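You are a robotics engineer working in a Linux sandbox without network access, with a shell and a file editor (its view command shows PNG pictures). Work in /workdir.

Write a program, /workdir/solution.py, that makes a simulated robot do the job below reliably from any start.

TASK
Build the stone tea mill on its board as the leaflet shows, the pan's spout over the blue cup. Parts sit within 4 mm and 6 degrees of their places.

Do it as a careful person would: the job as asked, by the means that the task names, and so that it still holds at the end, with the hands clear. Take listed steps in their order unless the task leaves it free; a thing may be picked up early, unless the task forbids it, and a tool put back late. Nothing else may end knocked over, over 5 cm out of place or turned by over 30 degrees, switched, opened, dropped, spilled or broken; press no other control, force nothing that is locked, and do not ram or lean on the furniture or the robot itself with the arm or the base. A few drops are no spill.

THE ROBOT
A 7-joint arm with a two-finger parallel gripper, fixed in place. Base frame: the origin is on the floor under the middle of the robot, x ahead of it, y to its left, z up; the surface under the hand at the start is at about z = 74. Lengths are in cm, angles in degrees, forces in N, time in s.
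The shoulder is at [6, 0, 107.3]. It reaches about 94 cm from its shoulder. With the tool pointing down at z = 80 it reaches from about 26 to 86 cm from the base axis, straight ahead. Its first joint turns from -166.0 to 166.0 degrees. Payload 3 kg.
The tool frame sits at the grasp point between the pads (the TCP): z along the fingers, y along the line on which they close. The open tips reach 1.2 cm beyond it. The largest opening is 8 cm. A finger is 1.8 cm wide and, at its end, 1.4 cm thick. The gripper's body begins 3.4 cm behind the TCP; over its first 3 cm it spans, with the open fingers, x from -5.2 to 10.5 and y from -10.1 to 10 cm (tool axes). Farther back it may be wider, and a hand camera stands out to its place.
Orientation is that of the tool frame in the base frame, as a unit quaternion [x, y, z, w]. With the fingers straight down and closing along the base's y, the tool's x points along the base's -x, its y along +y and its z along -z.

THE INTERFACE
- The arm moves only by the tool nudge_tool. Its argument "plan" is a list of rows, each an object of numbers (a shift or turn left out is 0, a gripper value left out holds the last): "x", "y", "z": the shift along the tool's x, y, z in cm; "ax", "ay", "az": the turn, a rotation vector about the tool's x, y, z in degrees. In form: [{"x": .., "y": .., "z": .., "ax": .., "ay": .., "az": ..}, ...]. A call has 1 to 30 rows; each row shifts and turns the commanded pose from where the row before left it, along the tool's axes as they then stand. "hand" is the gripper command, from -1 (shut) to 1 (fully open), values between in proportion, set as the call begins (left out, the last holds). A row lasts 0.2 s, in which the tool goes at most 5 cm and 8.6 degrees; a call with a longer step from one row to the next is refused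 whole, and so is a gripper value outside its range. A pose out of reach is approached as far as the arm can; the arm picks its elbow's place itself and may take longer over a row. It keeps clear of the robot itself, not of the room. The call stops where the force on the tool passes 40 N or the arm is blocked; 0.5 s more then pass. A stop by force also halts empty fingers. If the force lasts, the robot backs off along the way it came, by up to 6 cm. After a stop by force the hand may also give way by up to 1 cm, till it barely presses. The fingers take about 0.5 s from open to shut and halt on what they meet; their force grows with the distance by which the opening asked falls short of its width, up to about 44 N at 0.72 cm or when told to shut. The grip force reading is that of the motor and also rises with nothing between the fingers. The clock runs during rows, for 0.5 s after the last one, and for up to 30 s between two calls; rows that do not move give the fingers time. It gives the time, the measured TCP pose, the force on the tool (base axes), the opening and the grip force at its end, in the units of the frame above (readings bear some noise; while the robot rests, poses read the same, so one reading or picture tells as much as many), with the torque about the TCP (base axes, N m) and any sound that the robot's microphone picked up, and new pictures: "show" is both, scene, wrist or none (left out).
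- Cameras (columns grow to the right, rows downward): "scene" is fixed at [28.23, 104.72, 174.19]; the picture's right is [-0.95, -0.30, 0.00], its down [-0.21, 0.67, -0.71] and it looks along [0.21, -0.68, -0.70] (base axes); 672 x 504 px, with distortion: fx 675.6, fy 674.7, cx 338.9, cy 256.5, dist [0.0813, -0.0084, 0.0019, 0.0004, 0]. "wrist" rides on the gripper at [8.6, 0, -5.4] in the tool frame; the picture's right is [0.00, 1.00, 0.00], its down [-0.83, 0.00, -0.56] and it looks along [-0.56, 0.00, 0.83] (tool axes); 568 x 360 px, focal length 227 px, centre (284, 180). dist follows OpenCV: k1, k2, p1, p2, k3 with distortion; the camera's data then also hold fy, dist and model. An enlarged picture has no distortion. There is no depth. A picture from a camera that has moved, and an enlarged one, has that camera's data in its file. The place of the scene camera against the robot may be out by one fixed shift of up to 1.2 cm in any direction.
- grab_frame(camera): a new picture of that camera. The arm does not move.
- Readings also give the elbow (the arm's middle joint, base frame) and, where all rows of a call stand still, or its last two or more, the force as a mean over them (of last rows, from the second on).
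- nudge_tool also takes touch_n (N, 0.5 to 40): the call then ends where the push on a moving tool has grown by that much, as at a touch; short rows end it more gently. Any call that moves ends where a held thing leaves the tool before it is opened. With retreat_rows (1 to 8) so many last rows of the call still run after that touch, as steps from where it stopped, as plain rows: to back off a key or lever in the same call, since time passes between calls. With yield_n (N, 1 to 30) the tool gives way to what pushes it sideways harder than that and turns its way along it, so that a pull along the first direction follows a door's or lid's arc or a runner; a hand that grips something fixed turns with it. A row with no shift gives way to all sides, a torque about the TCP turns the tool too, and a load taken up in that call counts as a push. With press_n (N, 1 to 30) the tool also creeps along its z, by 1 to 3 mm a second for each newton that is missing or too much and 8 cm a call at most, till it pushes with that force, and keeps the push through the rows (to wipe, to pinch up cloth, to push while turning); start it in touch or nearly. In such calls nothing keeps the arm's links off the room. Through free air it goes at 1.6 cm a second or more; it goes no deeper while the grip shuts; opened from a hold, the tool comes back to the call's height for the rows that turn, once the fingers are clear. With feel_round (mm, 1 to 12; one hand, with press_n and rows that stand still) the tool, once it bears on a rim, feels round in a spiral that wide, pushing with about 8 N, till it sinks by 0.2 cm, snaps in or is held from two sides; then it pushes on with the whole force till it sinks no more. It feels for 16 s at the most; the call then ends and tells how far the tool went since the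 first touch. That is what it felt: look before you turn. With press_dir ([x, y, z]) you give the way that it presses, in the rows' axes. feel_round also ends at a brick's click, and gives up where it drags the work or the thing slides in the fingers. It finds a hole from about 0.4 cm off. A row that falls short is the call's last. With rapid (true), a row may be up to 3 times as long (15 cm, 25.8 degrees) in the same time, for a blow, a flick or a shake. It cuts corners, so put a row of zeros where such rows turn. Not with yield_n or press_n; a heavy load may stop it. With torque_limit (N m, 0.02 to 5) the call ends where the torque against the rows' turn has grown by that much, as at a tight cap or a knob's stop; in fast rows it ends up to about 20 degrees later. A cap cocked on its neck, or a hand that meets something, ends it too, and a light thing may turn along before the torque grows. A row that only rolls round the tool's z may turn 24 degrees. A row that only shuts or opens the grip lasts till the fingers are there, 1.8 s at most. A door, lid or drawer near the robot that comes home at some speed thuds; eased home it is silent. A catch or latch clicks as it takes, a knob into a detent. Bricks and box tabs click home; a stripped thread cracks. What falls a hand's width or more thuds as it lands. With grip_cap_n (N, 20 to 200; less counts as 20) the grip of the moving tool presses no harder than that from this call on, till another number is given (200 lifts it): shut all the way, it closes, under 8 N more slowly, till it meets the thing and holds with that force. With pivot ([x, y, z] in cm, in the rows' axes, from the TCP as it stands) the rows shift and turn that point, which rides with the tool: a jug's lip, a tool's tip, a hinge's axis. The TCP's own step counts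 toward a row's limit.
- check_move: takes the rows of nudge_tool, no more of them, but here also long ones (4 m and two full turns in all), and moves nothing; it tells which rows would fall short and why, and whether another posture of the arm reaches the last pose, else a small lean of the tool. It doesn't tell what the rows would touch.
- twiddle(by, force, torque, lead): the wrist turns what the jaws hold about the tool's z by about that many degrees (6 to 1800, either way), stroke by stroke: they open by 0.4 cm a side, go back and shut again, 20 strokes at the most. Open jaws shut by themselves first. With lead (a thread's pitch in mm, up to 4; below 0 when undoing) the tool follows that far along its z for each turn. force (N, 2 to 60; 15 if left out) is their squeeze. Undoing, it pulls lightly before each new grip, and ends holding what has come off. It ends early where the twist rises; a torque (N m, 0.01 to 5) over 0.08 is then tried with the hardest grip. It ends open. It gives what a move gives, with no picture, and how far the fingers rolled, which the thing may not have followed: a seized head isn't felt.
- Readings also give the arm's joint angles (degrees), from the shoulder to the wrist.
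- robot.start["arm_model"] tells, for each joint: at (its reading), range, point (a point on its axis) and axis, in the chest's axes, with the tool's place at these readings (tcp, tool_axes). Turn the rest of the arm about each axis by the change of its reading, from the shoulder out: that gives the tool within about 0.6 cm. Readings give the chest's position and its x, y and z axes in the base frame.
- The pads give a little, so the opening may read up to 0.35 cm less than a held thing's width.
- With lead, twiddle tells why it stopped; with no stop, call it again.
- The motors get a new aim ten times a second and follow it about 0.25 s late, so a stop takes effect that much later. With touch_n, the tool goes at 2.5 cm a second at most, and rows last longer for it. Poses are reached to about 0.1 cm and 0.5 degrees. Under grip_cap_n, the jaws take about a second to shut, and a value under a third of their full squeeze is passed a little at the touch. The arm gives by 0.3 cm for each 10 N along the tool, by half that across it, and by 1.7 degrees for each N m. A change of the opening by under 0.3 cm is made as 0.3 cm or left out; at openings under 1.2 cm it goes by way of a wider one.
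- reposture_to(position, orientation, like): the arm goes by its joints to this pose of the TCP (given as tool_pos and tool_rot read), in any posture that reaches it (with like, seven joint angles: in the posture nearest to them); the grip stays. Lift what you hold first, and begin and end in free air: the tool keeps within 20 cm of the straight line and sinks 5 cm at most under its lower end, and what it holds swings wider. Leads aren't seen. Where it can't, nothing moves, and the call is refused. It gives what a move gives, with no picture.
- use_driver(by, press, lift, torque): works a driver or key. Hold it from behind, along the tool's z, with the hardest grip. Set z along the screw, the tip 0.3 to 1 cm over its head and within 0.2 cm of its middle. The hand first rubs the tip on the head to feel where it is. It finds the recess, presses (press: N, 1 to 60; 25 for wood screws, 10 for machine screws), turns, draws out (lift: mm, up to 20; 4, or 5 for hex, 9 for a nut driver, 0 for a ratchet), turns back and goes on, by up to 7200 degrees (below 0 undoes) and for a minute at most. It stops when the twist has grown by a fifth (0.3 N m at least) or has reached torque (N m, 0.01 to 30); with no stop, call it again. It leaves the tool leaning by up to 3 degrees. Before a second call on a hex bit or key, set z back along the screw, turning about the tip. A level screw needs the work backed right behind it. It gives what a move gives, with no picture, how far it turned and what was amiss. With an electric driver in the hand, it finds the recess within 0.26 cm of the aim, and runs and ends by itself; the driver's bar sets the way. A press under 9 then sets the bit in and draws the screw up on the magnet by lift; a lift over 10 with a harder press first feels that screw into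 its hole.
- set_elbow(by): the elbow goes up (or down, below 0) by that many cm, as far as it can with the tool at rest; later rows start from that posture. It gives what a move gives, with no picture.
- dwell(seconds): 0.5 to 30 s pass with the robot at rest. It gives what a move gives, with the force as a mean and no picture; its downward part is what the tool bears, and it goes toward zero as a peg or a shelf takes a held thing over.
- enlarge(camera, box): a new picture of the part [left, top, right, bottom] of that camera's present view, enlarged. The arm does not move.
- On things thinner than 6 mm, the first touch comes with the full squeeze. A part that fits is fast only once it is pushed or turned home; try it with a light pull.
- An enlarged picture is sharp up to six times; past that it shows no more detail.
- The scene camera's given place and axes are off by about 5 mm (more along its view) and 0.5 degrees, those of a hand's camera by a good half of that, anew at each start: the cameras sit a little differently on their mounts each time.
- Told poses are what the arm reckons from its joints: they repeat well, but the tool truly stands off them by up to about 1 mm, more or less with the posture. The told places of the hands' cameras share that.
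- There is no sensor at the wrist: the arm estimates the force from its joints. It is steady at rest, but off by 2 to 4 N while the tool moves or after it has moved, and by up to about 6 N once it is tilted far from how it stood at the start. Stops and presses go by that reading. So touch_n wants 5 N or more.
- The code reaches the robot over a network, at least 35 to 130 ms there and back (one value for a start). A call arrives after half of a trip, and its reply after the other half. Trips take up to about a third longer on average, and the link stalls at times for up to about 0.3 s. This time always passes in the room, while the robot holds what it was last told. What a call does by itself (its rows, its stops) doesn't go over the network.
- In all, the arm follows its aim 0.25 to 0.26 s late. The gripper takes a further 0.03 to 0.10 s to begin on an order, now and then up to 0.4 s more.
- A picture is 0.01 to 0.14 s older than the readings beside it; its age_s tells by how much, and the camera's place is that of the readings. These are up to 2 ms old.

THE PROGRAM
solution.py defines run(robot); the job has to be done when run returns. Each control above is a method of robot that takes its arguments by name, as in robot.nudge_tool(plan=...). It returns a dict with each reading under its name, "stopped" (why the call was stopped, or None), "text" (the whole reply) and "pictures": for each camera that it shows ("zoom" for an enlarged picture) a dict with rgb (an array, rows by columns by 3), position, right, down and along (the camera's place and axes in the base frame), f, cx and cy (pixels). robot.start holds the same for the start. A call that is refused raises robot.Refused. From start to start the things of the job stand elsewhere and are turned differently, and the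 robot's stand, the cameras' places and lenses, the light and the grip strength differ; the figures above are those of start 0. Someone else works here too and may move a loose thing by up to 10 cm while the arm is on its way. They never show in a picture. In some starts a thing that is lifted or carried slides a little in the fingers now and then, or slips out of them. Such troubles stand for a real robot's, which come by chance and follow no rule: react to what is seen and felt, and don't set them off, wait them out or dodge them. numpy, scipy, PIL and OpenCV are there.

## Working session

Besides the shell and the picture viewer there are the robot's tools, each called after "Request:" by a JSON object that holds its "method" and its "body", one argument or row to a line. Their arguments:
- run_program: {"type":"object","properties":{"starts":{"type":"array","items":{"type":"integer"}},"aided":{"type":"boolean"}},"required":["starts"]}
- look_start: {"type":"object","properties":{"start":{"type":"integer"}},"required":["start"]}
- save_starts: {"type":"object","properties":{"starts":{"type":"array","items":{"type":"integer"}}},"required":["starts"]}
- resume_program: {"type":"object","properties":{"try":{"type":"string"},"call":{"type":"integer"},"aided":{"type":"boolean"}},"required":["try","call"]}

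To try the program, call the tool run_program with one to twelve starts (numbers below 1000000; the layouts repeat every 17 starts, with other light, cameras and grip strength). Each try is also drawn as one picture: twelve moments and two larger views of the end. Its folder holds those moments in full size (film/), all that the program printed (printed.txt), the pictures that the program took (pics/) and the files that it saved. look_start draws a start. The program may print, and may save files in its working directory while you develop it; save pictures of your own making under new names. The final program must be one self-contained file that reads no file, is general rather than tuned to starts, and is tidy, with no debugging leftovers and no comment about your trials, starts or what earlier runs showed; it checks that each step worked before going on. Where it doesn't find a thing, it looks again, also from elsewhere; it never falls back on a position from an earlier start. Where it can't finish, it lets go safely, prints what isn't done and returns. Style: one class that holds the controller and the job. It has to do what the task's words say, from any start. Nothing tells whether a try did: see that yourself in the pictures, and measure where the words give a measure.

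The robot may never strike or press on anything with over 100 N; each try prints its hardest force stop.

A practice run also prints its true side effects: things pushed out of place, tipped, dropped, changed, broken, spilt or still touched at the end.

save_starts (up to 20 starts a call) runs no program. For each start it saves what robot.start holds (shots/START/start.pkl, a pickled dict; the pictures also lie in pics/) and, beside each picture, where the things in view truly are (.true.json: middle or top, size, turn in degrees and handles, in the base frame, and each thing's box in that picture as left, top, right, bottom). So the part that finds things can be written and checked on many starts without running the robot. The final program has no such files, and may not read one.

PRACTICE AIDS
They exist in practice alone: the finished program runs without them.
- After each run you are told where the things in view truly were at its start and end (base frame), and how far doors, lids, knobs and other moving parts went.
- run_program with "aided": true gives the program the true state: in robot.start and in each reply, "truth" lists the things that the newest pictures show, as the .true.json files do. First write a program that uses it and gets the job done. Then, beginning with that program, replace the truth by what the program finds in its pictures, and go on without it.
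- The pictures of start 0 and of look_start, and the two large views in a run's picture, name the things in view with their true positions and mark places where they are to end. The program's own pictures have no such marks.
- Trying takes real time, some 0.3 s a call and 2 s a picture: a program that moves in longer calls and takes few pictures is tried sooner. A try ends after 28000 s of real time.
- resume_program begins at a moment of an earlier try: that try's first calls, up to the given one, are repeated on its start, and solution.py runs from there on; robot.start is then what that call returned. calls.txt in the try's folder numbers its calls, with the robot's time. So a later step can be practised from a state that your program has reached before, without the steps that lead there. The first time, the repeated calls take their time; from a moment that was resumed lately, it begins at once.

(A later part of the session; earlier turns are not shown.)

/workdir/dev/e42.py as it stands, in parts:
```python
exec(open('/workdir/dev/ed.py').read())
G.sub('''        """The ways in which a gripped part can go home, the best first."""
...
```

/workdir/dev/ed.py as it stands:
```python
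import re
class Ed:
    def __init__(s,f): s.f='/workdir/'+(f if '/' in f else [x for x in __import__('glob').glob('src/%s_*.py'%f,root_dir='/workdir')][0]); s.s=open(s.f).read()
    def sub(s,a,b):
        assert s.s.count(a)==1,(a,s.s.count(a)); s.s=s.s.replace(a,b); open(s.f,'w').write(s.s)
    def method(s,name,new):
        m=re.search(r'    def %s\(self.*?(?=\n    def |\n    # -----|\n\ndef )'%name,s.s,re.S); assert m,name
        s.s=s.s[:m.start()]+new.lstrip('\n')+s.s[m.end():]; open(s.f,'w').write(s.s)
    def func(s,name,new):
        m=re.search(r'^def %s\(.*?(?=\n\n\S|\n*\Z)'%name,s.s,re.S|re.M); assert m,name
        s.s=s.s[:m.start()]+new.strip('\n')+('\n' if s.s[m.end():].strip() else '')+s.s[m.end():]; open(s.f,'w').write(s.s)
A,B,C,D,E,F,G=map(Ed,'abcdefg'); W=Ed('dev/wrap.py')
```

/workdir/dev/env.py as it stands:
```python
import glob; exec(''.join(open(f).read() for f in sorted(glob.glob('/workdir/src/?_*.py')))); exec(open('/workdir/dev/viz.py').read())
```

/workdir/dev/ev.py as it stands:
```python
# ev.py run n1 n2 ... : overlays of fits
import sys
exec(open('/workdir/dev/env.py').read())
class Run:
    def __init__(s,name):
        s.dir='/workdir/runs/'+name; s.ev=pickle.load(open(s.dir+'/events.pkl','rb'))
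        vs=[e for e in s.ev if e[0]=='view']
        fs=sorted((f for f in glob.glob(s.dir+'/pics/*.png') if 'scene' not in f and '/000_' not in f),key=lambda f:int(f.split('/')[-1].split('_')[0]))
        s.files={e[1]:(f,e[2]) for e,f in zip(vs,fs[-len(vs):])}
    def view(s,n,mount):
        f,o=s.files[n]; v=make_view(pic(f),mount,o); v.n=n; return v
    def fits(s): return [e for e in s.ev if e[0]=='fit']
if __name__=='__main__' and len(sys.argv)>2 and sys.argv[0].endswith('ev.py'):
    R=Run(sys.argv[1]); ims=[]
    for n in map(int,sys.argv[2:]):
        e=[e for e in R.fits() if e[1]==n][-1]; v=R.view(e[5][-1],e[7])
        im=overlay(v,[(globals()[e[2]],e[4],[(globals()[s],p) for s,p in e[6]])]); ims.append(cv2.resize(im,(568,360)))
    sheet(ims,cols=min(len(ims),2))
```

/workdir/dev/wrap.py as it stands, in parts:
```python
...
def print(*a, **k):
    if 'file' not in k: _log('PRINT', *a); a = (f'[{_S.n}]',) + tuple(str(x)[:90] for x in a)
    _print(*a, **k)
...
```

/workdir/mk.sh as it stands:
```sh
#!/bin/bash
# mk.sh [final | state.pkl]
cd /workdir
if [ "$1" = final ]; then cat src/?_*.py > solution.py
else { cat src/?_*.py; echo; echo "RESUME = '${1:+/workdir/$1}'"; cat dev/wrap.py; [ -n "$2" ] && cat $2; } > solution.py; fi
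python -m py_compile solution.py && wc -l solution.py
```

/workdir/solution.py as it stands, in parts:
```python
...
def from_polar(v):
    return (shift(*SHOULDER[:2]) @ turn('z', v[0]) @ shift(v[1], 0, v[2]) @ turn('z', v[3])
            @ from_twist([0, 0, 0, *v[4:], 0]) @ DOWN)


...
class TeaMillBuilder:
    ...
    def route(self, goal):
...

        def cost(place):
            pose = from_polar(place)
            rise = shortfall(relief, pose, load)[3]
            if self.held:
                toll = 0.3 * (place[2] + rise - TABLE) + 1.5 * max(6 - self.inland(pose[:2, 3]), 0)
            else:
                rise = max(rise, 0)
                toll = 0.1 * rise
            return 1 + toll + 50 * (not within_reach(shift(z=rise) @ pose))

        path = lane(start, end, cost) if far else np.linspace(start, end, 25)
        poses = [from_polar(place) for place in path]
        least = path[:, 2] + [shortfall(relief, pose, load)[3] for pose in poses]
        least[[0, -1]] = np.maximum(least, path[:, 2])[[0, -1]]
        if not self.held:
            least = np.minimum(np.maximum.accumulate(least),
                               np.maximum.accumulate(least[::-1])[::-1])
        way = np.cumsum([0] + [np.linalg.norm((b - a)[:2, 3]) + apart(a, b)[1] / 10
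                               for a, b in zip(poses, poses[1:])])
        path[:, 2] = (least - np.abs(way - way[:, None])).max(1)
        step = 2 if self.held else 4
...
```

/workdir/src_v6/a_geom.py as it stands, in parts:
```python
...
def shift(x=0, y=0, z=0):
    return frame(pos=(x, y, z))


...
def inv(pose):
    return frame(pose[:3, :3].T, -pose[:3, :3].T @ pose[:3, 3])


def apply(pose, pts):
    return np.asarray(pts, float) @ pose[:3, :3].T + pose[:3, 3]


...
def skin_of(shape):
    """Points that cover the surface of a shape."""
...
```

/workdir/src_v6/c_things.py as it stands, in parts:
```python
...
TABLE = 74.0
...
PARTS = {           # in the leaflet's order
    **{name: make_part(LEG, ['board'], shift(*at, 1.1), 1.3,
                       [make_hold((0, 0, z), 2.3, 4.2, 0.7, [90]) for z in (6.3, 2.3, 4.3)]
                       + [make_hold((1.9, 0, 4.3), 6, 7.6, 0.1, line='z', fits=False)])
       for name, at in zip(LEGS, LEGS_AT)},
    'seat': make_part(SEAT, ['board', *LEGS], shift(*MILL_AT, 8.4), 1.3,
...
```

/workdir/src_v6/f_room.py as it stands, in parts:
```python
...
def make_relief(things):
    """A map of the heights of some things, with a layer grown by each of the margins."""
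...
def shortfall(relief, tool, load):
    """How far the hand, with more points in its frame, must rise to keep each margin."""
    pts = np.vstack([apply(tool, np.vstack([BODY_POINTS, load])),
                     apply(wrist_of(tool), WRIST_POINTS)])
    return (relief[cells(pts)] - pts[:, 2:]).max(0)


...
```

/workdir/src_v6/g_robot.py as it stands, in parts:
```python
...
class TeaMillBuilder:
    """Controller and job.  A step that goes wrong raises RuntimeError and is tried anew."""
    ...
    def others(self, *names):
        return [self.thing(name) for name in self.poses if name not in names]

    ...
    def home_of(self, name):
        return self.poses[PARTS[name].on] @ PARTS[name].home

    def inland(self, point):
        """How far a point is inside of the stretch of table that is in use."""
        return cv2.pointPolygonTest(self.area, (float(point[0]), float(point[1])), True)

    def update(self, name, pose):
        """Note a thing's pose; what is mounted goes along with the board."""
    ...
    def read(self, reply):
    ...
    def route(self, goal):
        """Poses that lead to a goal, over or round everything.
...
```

View /workdir/runs/037_start62/film.png

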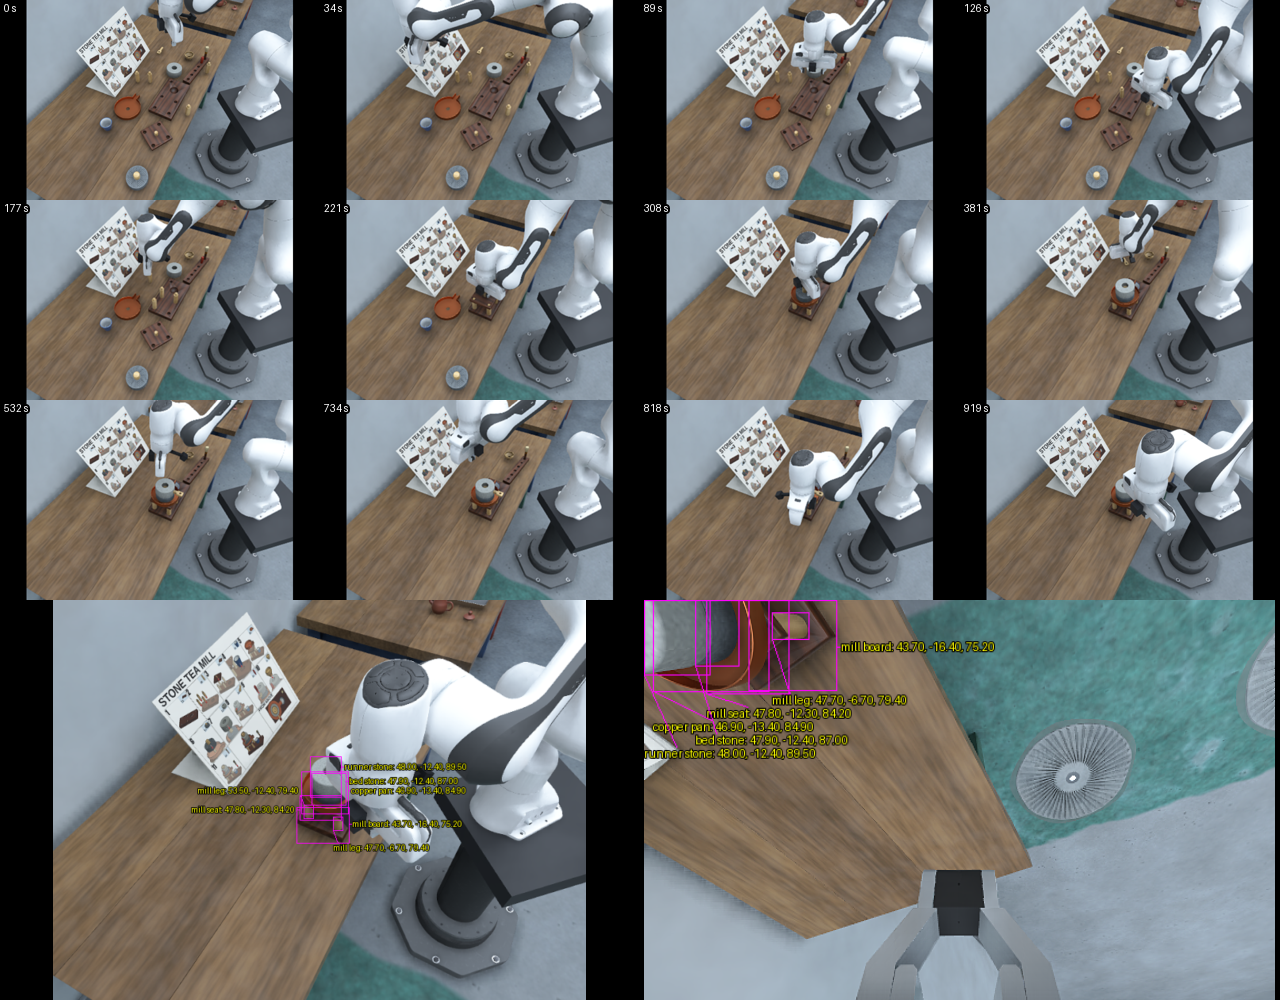

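```bash
cd /workdir && cat > dev/t27.py <<'E'
# heights of the first stretch of the carry after each lift, from recorded states
exec(open('/workdir/dev/ev.py').read().split("if __name__")[0])
np.set_printoptions(precision=1,suppress=True,linewidth=220)
import re
tot=[]
for name in sys.argv[1:]:
    R=Run(name); log=open(R.dir+'/log.txt').read()
    for m in re.finditer(r'\n *(\d+) +insert (.*?) t=',log):
        n,part=int(m[1]),m[2]
        f=max((f for f in glob.glob(R.dir+'/state_*.pkl') if int(f[-8:-4])<=n))
        b=TeaMillBuilder.__new__(TeaMillBuilder); vars(b).update(pickle.load(open(f,'rb')))
        e=[e for e in R.fits() if e[1]==n and e[9] is not None][0]
        b.tool=e[9]; b.held=part; b.grip=inv(b.tool)@e[4]; b.poses[part]=e[4]; b.opening=R.files[e[5][-1]][1]
        relief=make_relief(b.others(part)); P=PARTS[part]
        homes=b.homes(part,P.holds[0],inv(b.grip),relief)
        if not homes: continue
        goal=shift(z=1.5)@b.home_of(part)@shift(*(-(P.entry+.5)*P.way))@homes[0].turned@inv(b.grip)
        poses=b.route(goal); pts=skin_of(P.shape)[::11]
        low=np.array([apply(p@b.grip,pts)[:,2].min()-TABLE for p in poses]); inl=np.array([b.inland((p@b.grip)[:3,3]) for p in poses])
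        load=b.load(); S=np.array([shortfall(relief,p,load) for p in poses])
        risk=(low*(inl<6)).sum(); tot.append((risk,len(poses),low.mean(),S[:-3,0].max(),S[:-3,1].max()))
        if (low*(inl<6)).max()>5.5: print(name[-2:],part.ljust(12),'short',shortfall(relief,b.tool,load),'low',low[:14:2],'inland',inl[:14:2],'worst',S[:-3].max(0)[:3])
tot=np.array(tot); print(len(tot),'mean',tot.mean(0),'max',tot.max(0))
E
python dev/t27.py 037_start5{6,7,8,9} 037_start6{0,1,2,3,4,5}
```

```text
56 crank arm    short [-2.8 -2.8 -2.8 -2.8 -2.8] low [ 2.5  2.   4.7  7.9 11.1 12.7 14.4] inland [23.  26.1 28.7 27.1 25.4 23.  20.4] worst [-1.4 -1.  -0.1]
56 crank handle short [-2.9 -2.9 -2.9 -2.9 -2.9] low [2.7 3.6 3.6 2.  4.1 6.7 9.6] inland [1.8 4.4 6.6 7.8 8.  6.7 6.6] worst [-1.4 -1.1 -0.6]
57 crank arm    short [-2.8 -2.8 -1.7 -0.9  3.3] low [ 3.7  6.9  8.8 10.2 13.  13.4 15.9] inland [27.8 27.8 27.8 28.9 26.9 23.8 21.3] worst [-1.4 -0.8 -0.1]
57 crank handle short [-2.9 -2.9 -2.9 -2.9 -2.9] low [2.7 2.  2.  2.  2.6 5.4 8.3] inland [ 6.7  9.4 13.  14.  14.2 14.1 14. ] worst [-1.5 -1.1 -0.6]
58 crank arm    short [-2.7 -2.4 -1.9 -1.   0.1] low [ 2.4  2.3  5.5  8.7 12.  15.  15.1] inland [18.  20.4 22.6 23.1 21.7 20.1 17.9] worst [-1.4 -1.  -0.1]
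58 crank handle short [-3. -3. -3. -3. -3.] low [ 2.8  2.   2.   2.   4.5  7.5 10.4] inland [10.3 13.3 17.2 21.  20.9 19.5 18.1] worst [-1.4 -1.1 -0.6]
59 seat         short [-2.7 -2.7 -2.7 -2.7 -2.7] low [ 3.5  5.6  6.6  8.8 11.3 11.3 11.3] inland [ 5.8  5.8  6.   7.1  8.3  9.7 10.8] worst [-1.5 -1.1 -0.6]
59 crank arm    short [-2.8 -2.8 -2.8 -2.2  0.1] low [ 2.5  2.4  5.1  7.2  8.4 11.4 14.3] inland [ 9.9 13.1 15.9 19.  22.5 21.4 19.8] worst [-1.4 -0.8 -0.1]
59 crank handle short [-2.9 -2.9 -2.9 -2.9 -2.9] low [ 3.7  5.1  6.5  9.4 12.1 12.5 15.3] inland [21.6 21.6 23.  22.8 21.1 18.5 16.5] worst [-1.4 -1.1 -0.6]
60 crank arm    short [-2.7 -2.7 -2.7 -2.7 -2.7] low [ 3.4  6.   8.6  9.4 12.6 13.3 14.7] inland [17.  18.7 20.8 18.7 16.9 14.8 12.7] worst [-1.4 -1.  -0.1]
60 crank arm    short [-2.7 -2.7 -2.7 -2.7 -2.7] low [ 3.3  5.8  8.8 11.7 14.2 14.7 16.4] inland [10.1  9.7  9.1  8.4  7.5  6.2  5. ] worst [-1.4 -1.  -0.1]
60 crank handle short [-2.9 -2.9 -2.9 -2.9 -2.9] low [2.7 2.  2.  2.  2.2 4.9 7.7] inland [ 4.4  7.4 11.2 15.1 18.9 21.6 20.9] worst [-1.4 -1.1 -0.6]
61 crank arm    short [-2.8 -2.8 -2.8 -2.8 -2.8] low [2.6 2.  2.  2.  2.  2.  3.5] inland [ 1.6  4.6  8.5 12.3 16.2 20.1 23.5] worst [-1.4 -1.  -0.1]
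61 crank handle short [-3. -3. -3. -3. -3.] low [ 3.1  5.2  8.  10.6 12.7 15.5 18.3] inland [1.4 3.7 5.  5.9 6.6 7.1 7.4] worst [-2.2 -1.1 -0.6]
62 crank arm    short [-2.7 -2.7 -2.7 -2.7 -1.9] low [ 2.4  2.   2.6  5.5  7.5  9.3 12.2] inland [14.  17.  20.6 23.  21.7 20.2 18.8] worst [-1.4 -0.8 -0.1]
62 crank handle short [-2.  -1.7  3.8  5.2  9.1] low [4.8 7.6 9.4 7.9 5.1 3.6 3.6] inland [ 4.5  4.5  4.5  5.5  7.3  9.3 10.5] worst [-1.4 -1.1  3.2]
63 cup          short [-2.8 -2.8 -2.8 -2.8 -2.8] low [ 3.3  3.7  5.1  6.7  8.  10.8 11.4] inland [2.9 2.9 3.7 5.3 6.9 7.9 9.2] worst [-1.5 -1.1 -0.6]
63 crank arm    short [-2.7 -2.7 -2.7 -2.7 -2.7] low [ 3.3  4.9  5.7  8.  10.8 13.6 14.3] inland [10.5 10.5 10.5 10.2  9.7  9.   7.6] worst [-1.4 -0.8 -0.1]
63 crank handle short [-2.9 -2.9 -2.9 -2.9 -2.9] low [ 2.7  2.6  5.3  8.1 10.8 12.4 13.6] inland [19.8 22.5 22.6 21.4 20.  18.1 16. ] worst [-1.4 -1.1 -0.6]
64 crank arm    short [-2.7 -2.7 -2.7 -2.7 -2.7] low [ 2.4  2.   3.8  7.  10.1 13.2 16.4] inland [21.3 24.3 23.8 22.1 20.4 18.6 16.7] worst [-1.4 -0.8 -0.1]
64 crank handle short [-3. -3. -3. -3. -3.] low [ 2.8  2.   2.   2.3  5.1  7.9 10.6] inland [10.5 13.5 17.4 21.1 23.8 26.4 24.5] worst [-1.4 -1.1 -0.6]
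65 crank arm    short [-2.8 -2.8 -2.8 -2.8 -2.8] low [ 2.9  5.4  8.4 11.5 13.3 14.  17. ] inland [22.6 24.7 24.5 23.1 21.2 18.8 16.9] worst [-1.4 -0.8 -0.1]
65 crank handle short [-3. -3. -3. -3. -3.] low [ 2.8  4.3  7.   9.9 12.3 12.8 12.7] inland [1.9 4.1 5.8 6.8 7.6 8.4 6.3] worst [-1.7 -1.1 -0.6]
130 mean [22.6 22.9  7.6 -1.5 -1.1] max [219.1  38.   14.9  -1.4  -0.8]
```

```bash
cd /workdir && cat > dev/e43.py <<'E'
exec(open('/workdir/dev/ed.py').read())
G.sub('''        def cost(place):
            pose = from_polar(place)
            rise = shortfall(relief, pose, load)[3]
''','''        def rise_at(pose):
            """How far the hand has to rise; a part leaves its neighbours by a smaller margin."""
            leaving = far and self.held and np.linalg.norm((pose - self.tool)[:2, 3]) < 2
            return shortfall(relief, pose, load)[1 if leaving else 3]

        def cost(place):
            pose = from_polar(place)
            rise = rise_at(pose)
''')
G.sub('''[shortfall(relief, pose, load)[3] for pose in poses]''','''[rise_at(pose) for pose in poses]''')
E
python dev/e43.py; awk 'length>100' src/*.py; python dev/t27.py 037_start5{6,7,8,9} 037_start6{0,1,2,3,4,5} | grep '^62\|mean'; ./mk.sh final; python -m pyflakes solution.py 2>&1 | head; python - <<'E'
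import ast,re
s=open('/workdir/solution.py').read(); t=ast.parse(s)
names=[n.name for n in ast.walk(t) if isinstance(n,ast.FunctionDef)]+[x.id for n in t.body if isinstance(n,ast.Assign) for tg in n.targets for x in ast.walk(tg) if isinstance(x,ast.Name)]
print([n for n in names if len(re.findall(r'\b'+n+r'\b',s))<2]); print([n.name for n in ast.walk(t) if isinstance(n,ast.ClassDef)])
print([a for a in set(re.findall(r'self\.(\w+)',s)) if len(re.findall(r'self\.'+a+r'\b',s))<2 and 'def '+a not in s])
print(re.findall(r'open\(|truth|pickle|print\(.*',s))
E
```

```text
62 crank arm    short [-2.7 -2.7 -2.7 -2.7 -1.9] low [ 2.4  2.   2.6  5.5  7.5  9.3 12.2] inland [14.  17.  20.6 23.  21.7 20.2 18.8] worst [-1.4 -0.8 -0.1]
62 crank handle short [-2.  -1.7  3.8  5.2  9.1] low [3.7 3.6 3.6 3.6 3.9 6.6 9.4] inland [ 4.9  6.7  9.1 10.4 11.1 11.4 11.5] worst [-0.7 -0.4  0.1]
130 mean [22.1 22.9  7.6 -1.4 -1. ] max [219.1  38.   14.9  -0.3   0. ]
1712 solution.py
python3.13: No module named pyflakes
['run', '__init__']
['TeaMillBuilder']
[]
["print(f'{name}: {trouble}')", "print('The tea mill is built.')", 'print(f\'Not done: {trouble}. Not mounted: {missing or "nothing"}.\')']
```

```bash
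cd /workdir && cp -r src src_v7 && cp solution.py final_v7.py && md5sum solution.py
```

```text
bc1e4fbc697db8980fb332bf907f1306  solution.py
```

Request:
{"method": "run_program", "body": {
  "starts": [100,101,102,103,104,105,106,107,108,109],
  "aided": false
}}

```text
start 100: the program ran to its end; ended at 666 s after 569 calls; force stops 1, the hardest at 40 N; side effects: none; picture: runs/038_start100/film.png
truly, at the start (base frame, cm): mill leg middle [38.0, 62.0, 78.3], turned 38.0 degrees; mill leg middle [29.8, 59.7, 78.3], turned 139.0 degrees; mill leg middle [27.6, 38.4, 78.3], turned -161.0 degrees; mill leg middle [49.4, 43.2, 78.3], turned 57.0 degrees; powder cup middle [6.2, 42.7, 76.5], turned 11.0 degrees; mill seat middle [1.8, 66.1, 75.8], turned -44.0 degrees; copper pan middle [10.1, 82.6, 75.1], turned 117.0 degrees; bed stone middle [-14.7, 78.0, 76.9], turned 142.0 degrees; runner stone middle [36.7, 41.9, 76.1], turned -143.0 degrees; crank arm middle [24.7, 64.1, 74.6], turned 60.0 degrees; crank handle middle [20.0, 31.1, 76.8], turned 93.0 degrees; hopper middle [42.1, 33.1, 75.8], turned 48.0 degrees; mill brush middle [41.2, 15.9, 79.7], turned -47.0 degrees; peg rack middle [34.3, 23.2, 75.0], turned -47.0 degrees
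truly, at the end (base frame, cm): mill leg middle [6.7, 54.9, 79.4], turned 125.0 degrees; mill leg middle [12.4, 49.1, 79.4], turned 168.0 degrees; mill leg middle [12.4, 60.5, 79.4], turned -131.0 degrees; mill leg middle [18.1, 54.9, 79.4], turned 73.0 degrees; powder cup middle [20.1, 47.1, 77.4], turned -127.0 degrees; mill seat middle [12.4, 54.8, 84.2], turned 135.0 degrees; copper pan middle [13.5, 53.8, 84.9], turned -45.0 degrees; bed stone middle [12.4, 54.8, 87.0], turned 120.0 degrees; runner stone middle [12.5, 54.9, 89.5], turned -136.0 degrees; crank arm middle [8.3, 50.9, 89.3], turned -137.0 degrees; crank handle middle [6.8, 49.4, 91.4], turned 9.0 degrees; hopper middle [12.5, 54.9, 92.2], turned 90.0 degrees; mill brush middle [26.4, 46.7, 80.0], turned 34.0 degrees; mill board middle [16.5, 50.8, 75.2], turned -45.0 degrees; peg rack middle [34.3, 23.2, 75.0], turned -47.0 degrees
leg 4: the arm did not arrive (stopped in row 4: the force on the tool passed its limit at 40 N (the readings are from after the stop); the commanded pose is now the measured one)
cup: it slipped out of the fingers
cup: the fingers did not get round it
The tea mill is built.

start 101: the program ran to its end; ended at 547 s after 441 calls; force stops 0; side effects: none; picture: runs/038_start101/film.png
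truly, at the start (base frame, cm): mill leg middle [67.2, -1.5, 78.3], turned -130.0 degrees; mill leg middle [52.6, -2.8, 78.3], turned 94.0 degrees; mill leg middle [52.4, -18.8, 78.3], turned -152.0 degrees; mill leg middle [63.6, 5.4, 78.3], turned -178.0 degrees; powder cup middle [68.6, 55.9, 76.5], turned 89.0 degrees; mill seat middle [48.4, 40.4, 75.8], turned -85.0 degrees; copper pan middle [66.2, 40.4, 75.1], turned 45.0 degrees; bed stone middle [55.0, 65.4, 76.9], turned 64.0 degrees; runner stone middle [62.8, -17.9, 76.1], turned -89.0 degrees; crank arm middle [40.6, 10.5, 74.6], turned -102.0 degrees; crank handle middle [70.2, 7.0, 76.8], turned -167.0 degrees; hopper middle [72.6, -14.0, 75.8], turned 165.0 degrees; mill brush middle [46.0, -24.0, 79.7], turned -90.0 degrees; peg rack middle [46.0, -14.0, 75.0], turned -90.0 degrees
truly, at the end (base frame, cm): mill leg middle [56.5, 16.1, 79.4], turned -39.0 degrees; mill leg middle [48.5, 24.1, 79.4], turned -173.0 degrees; mill leg middle [56.6, 24.1, 79.4], turned -106.0 degrees; mill leg middle [48.5, 16.1, 79.4], turned -132.0 degrees; powder cup middle [52.5, 9.3, 77.4], turned 107.0 degrees; mill seat middle [52.6, 20.1, 84.2], turned -90.0 degrees; copper pan middle [52.6, 18.6, 84.9], turned -90.0 degrees; bed stone middle [52.6, 20.1, 87.0], turned 28.0 degrees; runner stone middle [52.7, 20.1, 89.5], turned -180.0 degrees; crank arm middle [47.0, 20.1, 89.3], turned 180.0 degrees; crank handle middle [45.0, 20.0, 91.4], turned -170.0 degrees; hopper middle [52.8, 20.0, 92.2], turned -164.0 degrees; mill brush middle [56.7, 4.3, 80.0], turned -29.0 degrees; mill board middle [52.5, 14.3, 75.2], turned -90.0 degrees; peg rack middle [46.0, -14.0, 75.0], turned -90.0 degrees
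The tea mill is built.

start 102: the program ran to its end; ended at 473 s after 415 calls; force stops 0; side effects: none; picture: runs/038_start102/film.png
truly, at the start (base frame, cm): mill leg middle [74.0, -3.8, 78.3], turned -165.0 degrees; mill leg middle [59.1, -2.2, 78.3], turned 147.0 degrees; mill leg middle [45.2, 5.1, 78.3], turned -104.0 degrees; mill leg middle [49.3, -1.2, 78.3], turned -112.0 degrees; powder cup middle [70.8, 28.2, 76.5], turned -42.0 degrees; mill seat middle [51.3, 37.9, 75.8], turned -20.0 degrees; copper pan middle [70.0, 42.1, 75.1], turned -9.0 degrees; bed stone middle [52.4, 53.1, 76.9], turned -114.0 degrees; runner stone middle [73.9, 5.9, 76.1], turned -18.0 degrees; crank arm middle [76.2, -13.1, 74.6], turned -57.0 degrees; crank handle middle [46.8, -9.8, 76.8], turned 1.0 degrees; hopper middle [63.9, -9.4, 75.8], turned 20.0 degrees; mill brush middle [53.6, -29.3, 79.7], turned -90.0 degrees; peg rack middle [53.6, -19.3, 75.0], turned -90.0 degrees
truly, at the end (base frame, cm): mill leg middle [61.5, 16.1, 79.4], turned 180.0 degrees; mill leg middle [53.6, 24.1, 79.4], turned -62.0 degrees; mill leg middle [53.6, 16.1, 79.4], turned -92.0 degrees; mill leg middle [61.6, 24.0, 79.4], turned -52.0 degrees; powder cup middle [57.6, 9.3, 77.4], turned -128.0 degrees; mill seat middle [57.5, 20.1, 84.2], turned 0.0 degrees; copper pan middle [57.5, 18.6, 84.9], turned -92.0 degrees; bed stone middle [57.5, 20.1, 87.0], turned -141.0 degrees; runner stone middle [57.5, 20.1, 89.5], turned 180.0 degrees; crank arm middle [51.8, 20.2, 89.3], turned 180.0 degrees; crank handle middle [49.8, 20.2, 91.4], turned 27.0 degrees; hopper middle [57.5, 20.1, 92.2], turned 50.0 degrees; mill brush middle [61.6, 4.3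, 80.0], turned -32.0 degrees; mill board middle [57.5, 14.3, 75.2], turned -90.0 degrees; peg rack middle [53.6, -19.3, 75.0], turned -90.0 degrees
The tea mill is built.

start 103: the program ran to its end; ended at 690 s after 580 calls; force stops 0; side effects: none; picture: runs/038_start103/film.png
truly, at the start (base frame, cm): mill leg middle [29.6, 28.0, 78.3], turned -163.0 degrees; mill leg middle [66.5, 45.3, 78.3], turned 150.0 degrees; mill leg middle [64.9, 34.6, 78.3], turned 25.0 degrees; mill leg middle [51.8, 38.4, 78.3], turned -41.0 degrees; powder cup middle [11.6, 50.7, 76.5], turned -7.0 degrees; mill seat middle [4.8, 62.0, 75.8], turned -132.0 degrees; copper pan middle [22.5, 68.2, 75.1], turned -125.0 degrees; bed stone middle [-7.8, 73.8, 76.9], turned 135.0 degrees; runner stone middle [47.5, 46.6, 76.1], turned -73.0 degrees; crank arm middle [60.7, 42.4, 74.6], turned -47.0 degrees; crank handle middle [45.4, 31.5, 76.8], turned -121.0 degrees; hopper middle [50.8, 22.4, 75.8], turned -74.0 degrees; mill brush middle [51.2, 11.0, 79.7], turned -42.0 degrees; mill board middle [30.6, 43.7, 75.2], turned -45.0 degrees
truly, at the end (base frame, cm): mill leg middle [26.5, 42.0, 79.4], turned 167.0 degrees; mill leg middle [20.8, 47.6, 79.4], turned -106.0 degrees; mill leg middle [26.4, 53.4, 79.4], turned 67.0 degrees; mill leg middle [32.1, 47.7, 79.4], turned -57.0 degrees; powder cup middle [34.0, 40.1, 77.4], turned 88.0 degrees; mill seat middle [26.4, 47.7, 84.2], turned -135.0 degrees; copper pan middle [27.5, 46.7, 84.9], turned -45.0 degrees; bed stone middle [26.4, 47.7, 87.0], turned 100.0 degrees; runner stone middle [26.5, 47.8, 89.5], turned -134.0 degrees; crank arm middle [22.6, 43.7, 89.3], turned -134.0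 degrees; crank handle middle [21.2, 42.2, 91.4], turned -135.0 degrees; hopper middle [26.5, 47.8, 92.2], turned -43.0 degrees; mill brush middle [40.5, 39.6, 80.0], turned 33.0 degrees; mill board middle [30.5, 43.6, 75.2], turned -45.0 degrees; peg rack middle [43.8, 17.7, 75.0], turned -42.0 degrees
crank arm: it slipped out of the fingers
crank arm: it slipped out of the fingers
crank arm: it slipped out of the fingers
The tea mill is built.

start 104: the program ran to its end; ended at 524 s after 451 calls; force stops 0; side effects: none; picture: runs/038_start104/film.png
truly, at the start (base frame, cm): mill leg middle [44.8, 38.9, 78.3], turned -95.0 degrees; mill leg middle [54.3, 42.3, 78.3], turned 67.0 degrees; mill leg middle [48.8, 68.0, 78.3], turned 108.0 degrees; mill leg middle [57.6, 56.2, 78.3], turned 75.0 degrees; powder cup middle [-19.7, 66.9, 76.5], turned 56.0 degrees; mill seat middle [2.3, 48.3, 75.8], turned -1.0 degrees; copper pan middle [-1.7, 65.3, 75.1], turned 92.0 degrees; bed stone middle [-17.7, 48.4, 76.9], turned -158.0 degrees; runner stone middle [47.0, 58.6, 76.1], turned -82.0 degrees; crank arm middle [34.0, 64.1, 74.6], turned 32.0 degrees; crank handle middle [49.0, 73.0, 76.8], turned 50.0 degrees; hopper middle [29.0, 72.1, 75.8], turned 173.0 degrees; mill brush middle [64.0, 46.0, 79.7], turned 0.0 degrees; peg rack middle [54.0, 46.0, 75.0], turned 0.0 degrees; mill board middle [25.7, 52.5, 75.2], turned 0.0 degrees
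truly, at the end (base frame, cm): mill leg middle [24.0, 56.5, 79.4], turned 115.0 degrees; mill leg middle [24.1, 48.5, 79.4], turned 123.0 degrees; mill leg middle [16.0, 48.5, 79.4], turned 44.0 degrees; powder cup middle [30.9, 52.5, 77.4], turned 60.0 degrees; mill seat middle [20.0, 52.5, 84.2], turned 0.0 degrees; copper pan middle [21.6, 52.5, 84.9], turned 0.0 degrees; bed stone middle [20.1, 52.5, 87.0], turned 106.0 degrees; runner stone middle [20.1, 52.6, 89.5], turned -90.0 degrees; crank arm middle [20.0, 46.9, 89.3], turned -91.0 degrees; crank handle middle [20.0, 44.9, 91.4], turned 62.0 degrees; hopper middle [20.1, 52.6, 92.2], turned 172.0 degrees; mill brush middle [35.7, 56.8, 80.0], turned 138.0 degrees; mill board middle [25.8, 52.5, 75.2], turned 0.0 degrees; peg rack middle [54.0, 46.0, 75.0], turned 0.0 degrees
bed stone: it slipped out of the fingers
The tea mill is built.

start 105: the program ran to its end; ended at 467 s after 406 calls; force stops 0; side effects: none; picture: runs/038_start105/film.png
truly, at the start (base frame, cm): mill leg middle [31.1, 21.9, 78.3], turned -165.0 degrees; mill leg middle [33.9, 17.7, 78.3], turned -22.0 degrees; mill leg middle [53.7, 32.7, 78.3], turned 24.0 degrees; mill leg middle [20.8, 30.1, 78.3], turned -132.0 degrees; powder cup middle [5.7, 72.0, 76.5], turned 67.0 degrees; mill seat middle [6.9, 53.5, 75.8], turned 128.0 degrees; copper pan middle [22.6, 62.8, 75.1], turned 153.0 degrees; bed stone middle [-7.4, 64.7, 76.9], turned 63.0 degrees; runner stone middle [47.6, 24.4, 76.1], turned -132.0 degrees; crank arm middle [62.2, 39.5, 74.6], turned -17.0 degrees; crank handle middle [44.4, 6.6, 76.8], turned -86.0 degrees; hopper middle [61.3, 20.8, 75.8], turned 39.0 degrees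; mill brush middle [52.6, 7.0, 79.7], turned -43.0 degrees; mill board middle [30.6, 36.6, 75.2], turned -45.0 degrees; leaflet middle [50.2, 67.2, 87.3], turned -45.0 degrees; peg rack middle [45.2, 13.8, 75.0], turned -43.0 degrees
truly, at the end (base frame, cm): mill leg middle [26.6, 46.4, 79.4], turned -151.0 degrees; mill leg middle [32.3, 40.7, 79.4], turned -38.0 degrees; mill leg middle [21.0, 40.7, 79.4], turned 114.0 degrees; mill leg middle [26.6, 35.1, 79.4], turned -133.0 degrees; powder cup middle [34.1, 33.1, 77.4], turned 45.0 degrees; mill seat middle [26.6, 40.7, 84.2], turned 135.0 degrees; copper pan middle [27.6, 39.6, 84.9], turned -44.0 degrees; bed stone middle [26.6, 40.6, 87.0], turned 27.0 degrees; runner stone middle [26.7, 40.7, 89.5], turned -136.0 degrees; crank arm middle [22.5, 36.8, 89.3], turned -137.0 degrees; crank handle middle [21.0, 35.3, 91.4], turned -61.0 degrees; hopper middle [26.7, 40.7, 92.2], turned 84.0 degrees; mill brush middle [40.6, 32.5, 80.0], turned 33.0 degrees; mill board middle [30.6, 36.6, 75.2], turned -45.0 degrees; leaflet middle [50.2, 67.2, 87.3], turned -45.0 degrees; peg rack middle [45.2, 13.8, 75.0], turned -43.0 degrees
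The tea mill is built.

start 106: the program ran to its end; ended at 512 s after 408 calls; force stops 0; side effects: none; picture: runs/038_start106/film.png
truly, at the start (base frame, cm): mill leg middle [34.2, 60.8, 78.3], turned 148.0 degrees; mill leg middle [33.8, 51.0, 78.3], turned 56.0 degrees; mill leg middle [54.4, 45.0, 78.3], turned 136.0 degrees; mill leg middle [42.4, 52.4, 78.3], turned -171.0 degrees; powder cup middle [-6.7, 78.7, 76.5], turned 142.0 degrees; mill seat middle [0.8, 59.0, 75.8], turned -31.0 degrees; copper pan middle [16.3, 69.7, 75.1], turned 75.0 degrees; bed stone middle [-12.9, 68.2, 76.9], turned -132.0 degrees; runner stone middle [42.0, 31.1, 76.1], turned -110.0 degrees; crank arm middle [40.1, 47.2, 74.6], turned 114.0 degrees; crank handle middle [49.8, 38.1, 76.8], turned -51.0 degrees; hopper middle [62.0, 44.6, 75.8], turned 133.0 degrees; mill brush middle [45.8, 11.7, 79.7], turned -49.0 degrees; mill board middle [23.5, 43.7, 75.2], turned -45.0 degrees
truly, at the end (base frame, cm): mill leg middle [19.5, 42.1, 79.4], turned -165.0 degrees; mill leg middle [13.9, 47.8, 79.4], turned 179.0 degrees; mill leg middle [25.2, 47.8, 79.4], turned 47.0 degrees; mill leg middle [19.6, 53.4, 79.4], turned -97.0 degrees; powder cup middle [27.1, 40.1, 77.4], turned 143.0 degrees; mill seat middle [19.5, 47.7, 84.2], turned -45.0 degrees; copper pan middle [20.6, 46.7, 84.9], turned -44.0 degrees; bed stone middle [19.6, 47.7, 87.0], turned -167.0 degrees; runner stone middle [19.7, 47.8, 89.5], turned -136.0 degrees; crank arm middle [15.6, 43.9, 89.3], turned -136.0 degrees; crank handle middle [14.1, 42.5, 91.4], turned -46.0 degrees; hopper middle [19.7, 47.9, 92.2], turned 162.0 degrees; mill brush middle [33.5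, 39.6, 80.0], turned 27.0 degrees; mill board middle [23.6, 43.7, 75.2], turned -45.0 degrees; peg rack middle [39.2, 19.2, 75.0], turned -49.0 degrees
The tea mill is built.

start 107: the program ran to its end; ended at 523 s after 421 calls; force stops 0; side effects: none; picture: runs/038_start107/film.png
truly, at the start (base frame, cm): mill leg middle [49.0, 26.7, 78.3], turned 64.0 degrees; mill leg middle [32.9, 55.7, 78.3], turned -136.0 degrees; mill leg middle [54.5, 33.3, 78.3], turned 10.0 degrees; mill leg middle [42.3, 7.7, 78.3], turned 108.0 degrees; powder cup middle [1.8, 82.9, 76.5], turned -173.0 degrees; mill seat middle [5.2, 52.8, 75.8], turned -36.0 degrees; copper pan middle [18.2, 68.0, 75.1], turned 110.0 degrees; bed stone middle [-2.7, 63.2, 76.9], turned 51.0 degrees; runner stone middle [67.2, 32.6, 76.1], turned -74.0 degrees; crank arm middle [50.4, 42.0, 74.6], turned 80.0 degrees; crank handle middle [34.6, 15.7, 76.8], turned -45.0 degrees; hopper middle [57.1, 22.5, 75.8], turned 100.0 degrees; mill brush middle [52.9, 6.9, 79.7], turned -45.0 degrees; peg rack middle [45.8, 13.9, 75.0], turned -45.0 degrees; mill board middle [27.1, 40.1, 75.2], turned -45.0 degrees
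truly, at the end (base frame, cm): mill leg middle [23.1, 50.0, 79.4], turned 97.0 degrees; mill leg middle [23.0, 38.6, 79.4], turned 111.0 degrees; mill leg middle [17.4, 44.3, 79.4], turned 115.0 degrees; mill leg middle [28.7, 44.2, 79.4], turned 167.0 degrees; powder cup middle [30.6, 36.5, 77.4], turned 169.0 degrees; mill seat middle [23.1, 44.3, 84.2], turned -45.0 degrees; copper pan middle [24.2, 43.2, 84.9], turned -45.0 degrees; bed stone middle [23.2, 44.2, 87.0], turned 29.0 degrees; runner stone middle [23.3, 44.3, 89.5], turned -136.0 degrees; crank arm middle [19.2, 40.4, 89.3], turned -137.0 degrees; crank handle middle [17.7, 39.0, 91.4], turned -18.0 degrees; hopper middle [23.3, 44.3, 92.2], turned 144.0 degrees; mill brush middle [37.0, 36.1, 80.0], turned 31.0 degrees; mill board middle [27.1, 40.2, 75.2], turned -45.0 degrees; leaflet middle [53.6, 68.9, 87.3], turned -41.0 degrees
The tea mill is built.

start 108: the program ran to its end; ended at 710 s after 571 calls; force stops 0; side effects: none; picture: runs/038_start108/film.png
truly, at the start (base frame, cm): mill leg middle [35.7, 29.2, 78.3], turned -50.0 degrees; mill leg middle [50.6, 45.3, 78.3], turned 139.0 degrees; mill leg middle [53.7, 41.1, 78.3], turned -26.0 degrees; mill leg middle [59.8, 32.4, 78.3], turned -158.0 degrees; powder cup middle [48.0, 63.1, 76.5], turned 135.0 degrees; mill seat middle [10.9, 62.2, 75.8], turned 16.0 degrees; copper pan middle [26.2, 73.7, 75.1], turned 35.0 degrees; bed stone middle [5.6, 80.8, 76.9], turned 142.0 degrees; runner stone middle [68.3, 28.8, 76.1], turned 145.0 degrees; crank arm middle [55.4, 53.0, 74.6], turned -155.0 degrees; crank handle middle [63.9, 21.6, 76.8], turned -23.0 degrees; hopper middle [60.5, 45.6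, 75.8], turned 62.0 degrees; mill brush middle [62.8, 10.7, 79.7], turned -50.0 degrees; peg rack middle [56.4, 18.4, 75.0], turned -50.0 degrees
truly, at the end (base frame, cm): mill leg middle [33.2, 41.6, 79.4], turned -34.0 degrees; mill leg middle [38.5, 47.4, 79.4], turned -171.0 degrees; powder cup middle [40.8, 40.0, 77.4], turned -165.0 degrees; mill seat middle [32.9, 47.2, 84.2], turned -42.0 degrees; copper pan middle [34.0, 46.3, 84.9], turned -42.0 degrees; bed stone middle [33.0, 47.2, 87.0], turned 106.0 degrees; runner stone middle [33.1, 47.3, 89.5], turned -133.0 degrees; crank arm middle [29.1, 43.0, 89.3], turned -132.0 degrees; crank handle middle [27.8, 41.4, 91.4], turned 15.0 degrees; hopper middle [33.2, 47.3, 92.2], turned 78.0 degrees; mill brush middle [47.2, 39.8, 80.0], turned 40.0 degrees; mill board middle [37.1, 43.3, 75.2], turned -42.0 degrees; peg rack middle [56.4, 18.4, 75.0], turned -50.0 degrees
leg 1: it is not in the fingers as it was
cup: it slipped out of the fingers
crank arm: it slipped out of the fingers
The tea mill is built.

start 109: the program ran to its end; ended at 531 s after 448 calls; force stops 0; side effects: none; picture: runs/038_start109/film.png
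truly, at the start (base frame, cm): mill leg middle [54.4, 43.2, 78.3], turned 145.0 degrees; mill leg middle [23.4, 53.4, 78.3], turned -19.0 degrees; mill leg middle [41.7, 24.0, 78.3], turned -154.0 degrees; mill leg middle [70.1, 51.9, 78.3], turned 31.0 degrees; powder cup middle [14.6, 80.9, 76.5], turned -83.0 degrees; mill seat middle [52.2, 55.5, 75.8], turned -31.0 degrees; copper pan middle [30.5, 69.7, 75.1], turned 75.0 degrees; bed stone middle [5.3, 73.5, 76.9], turned 115.0 degrees; runner stone middle [55.3, 31.3, 76.1], turned -129.0 degrees; crank arm middle [59.6, 40.8, 74.6], turned 42.0 degrees; crank handle middle [66.8, 32.8, 76.8], turned 1.0 degrees; hopper middle [74.8, 31.6, 75.8], turned 61.0 degrees; mill brush middle [60.1, 12.0, 79.7], turned -45.0 degrees; mill board middle [37.7, 43.7, 75.2], turned -45.0 degrees
truly, at the end (base frame, cm): mill leg middle [33.6, 42.2, 79.4], turned 160.0 degrees; mill leg middle [33.6, 53.5, 79.4], turned -33.0 degrees; mill leg middle [39.2, 47.8, 79.4], turned -123.0 degrees; mill leg middle [27.9, 47.8, 79.4], turned -27.0 degrees; powder cup middle [41.3, 40.1, 77.4], turned -51.0 degrees; mill seat middle [33.6, 47.8, 84.2], turned -45.0 degrees; copper pan middle [34.7, 46.8, 84.9], turned -45.0 degrees; bed stone middle [33.6, 47.8, 87.0], turned 76.0 degrees; runner stone middle [33.7, 47.9, 89.5], turned -135.0 degrees; crank arm middle [29.7, 43.9, 89.3], turned -135.0 degrees; crank handle middle [28.2, 42.4, 91.4], turned 51.0 degrees; hopper middle [33.7, 47.9, 92.2], turned 76.0 degrees; mill brush middle [47.6, 39.6, 80.0], turned 26.0 degrees; mill board middle [37.7, 43.7, 75.2], turned -45.0 degrees; peg rack middle [53.0, 19.1, 75.0], turned -45.0 degrees
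hopper: the hopper is not where it was
The tea mill is built.
```

```bash
cd /workdir; md5sum solution.py final_v7.py; wc -l solution.py; ls runs | tail -15; ls runs/038_start100; cat runs/038_start100/printed.txt | head -80
```

```text
bc1e4fbc697db8980fb332bf907f1306  solution.py
bc1e4fbc697db8980fb332bf907f1306  final_v7.py
1712 solution.py
037_start61
037_start62
037_start63
037_start64
037_start65
038_start100
038_start101
038_start102
038_start103
038_start104
038_start105
038_start106
038_start107
038_start108
038_start109
calls.txt
film
film.png
pics
printed.txt
solution.py
leg 4: the arm did not arrive (stopped in row 4: the force on the tool passed its limit at 40 N (the readings are from after the stop); the commanded pose is now the measured one)
cup: it slipped out of the fingers
cup: the fingers did not get round it
The tea mill is built.
```

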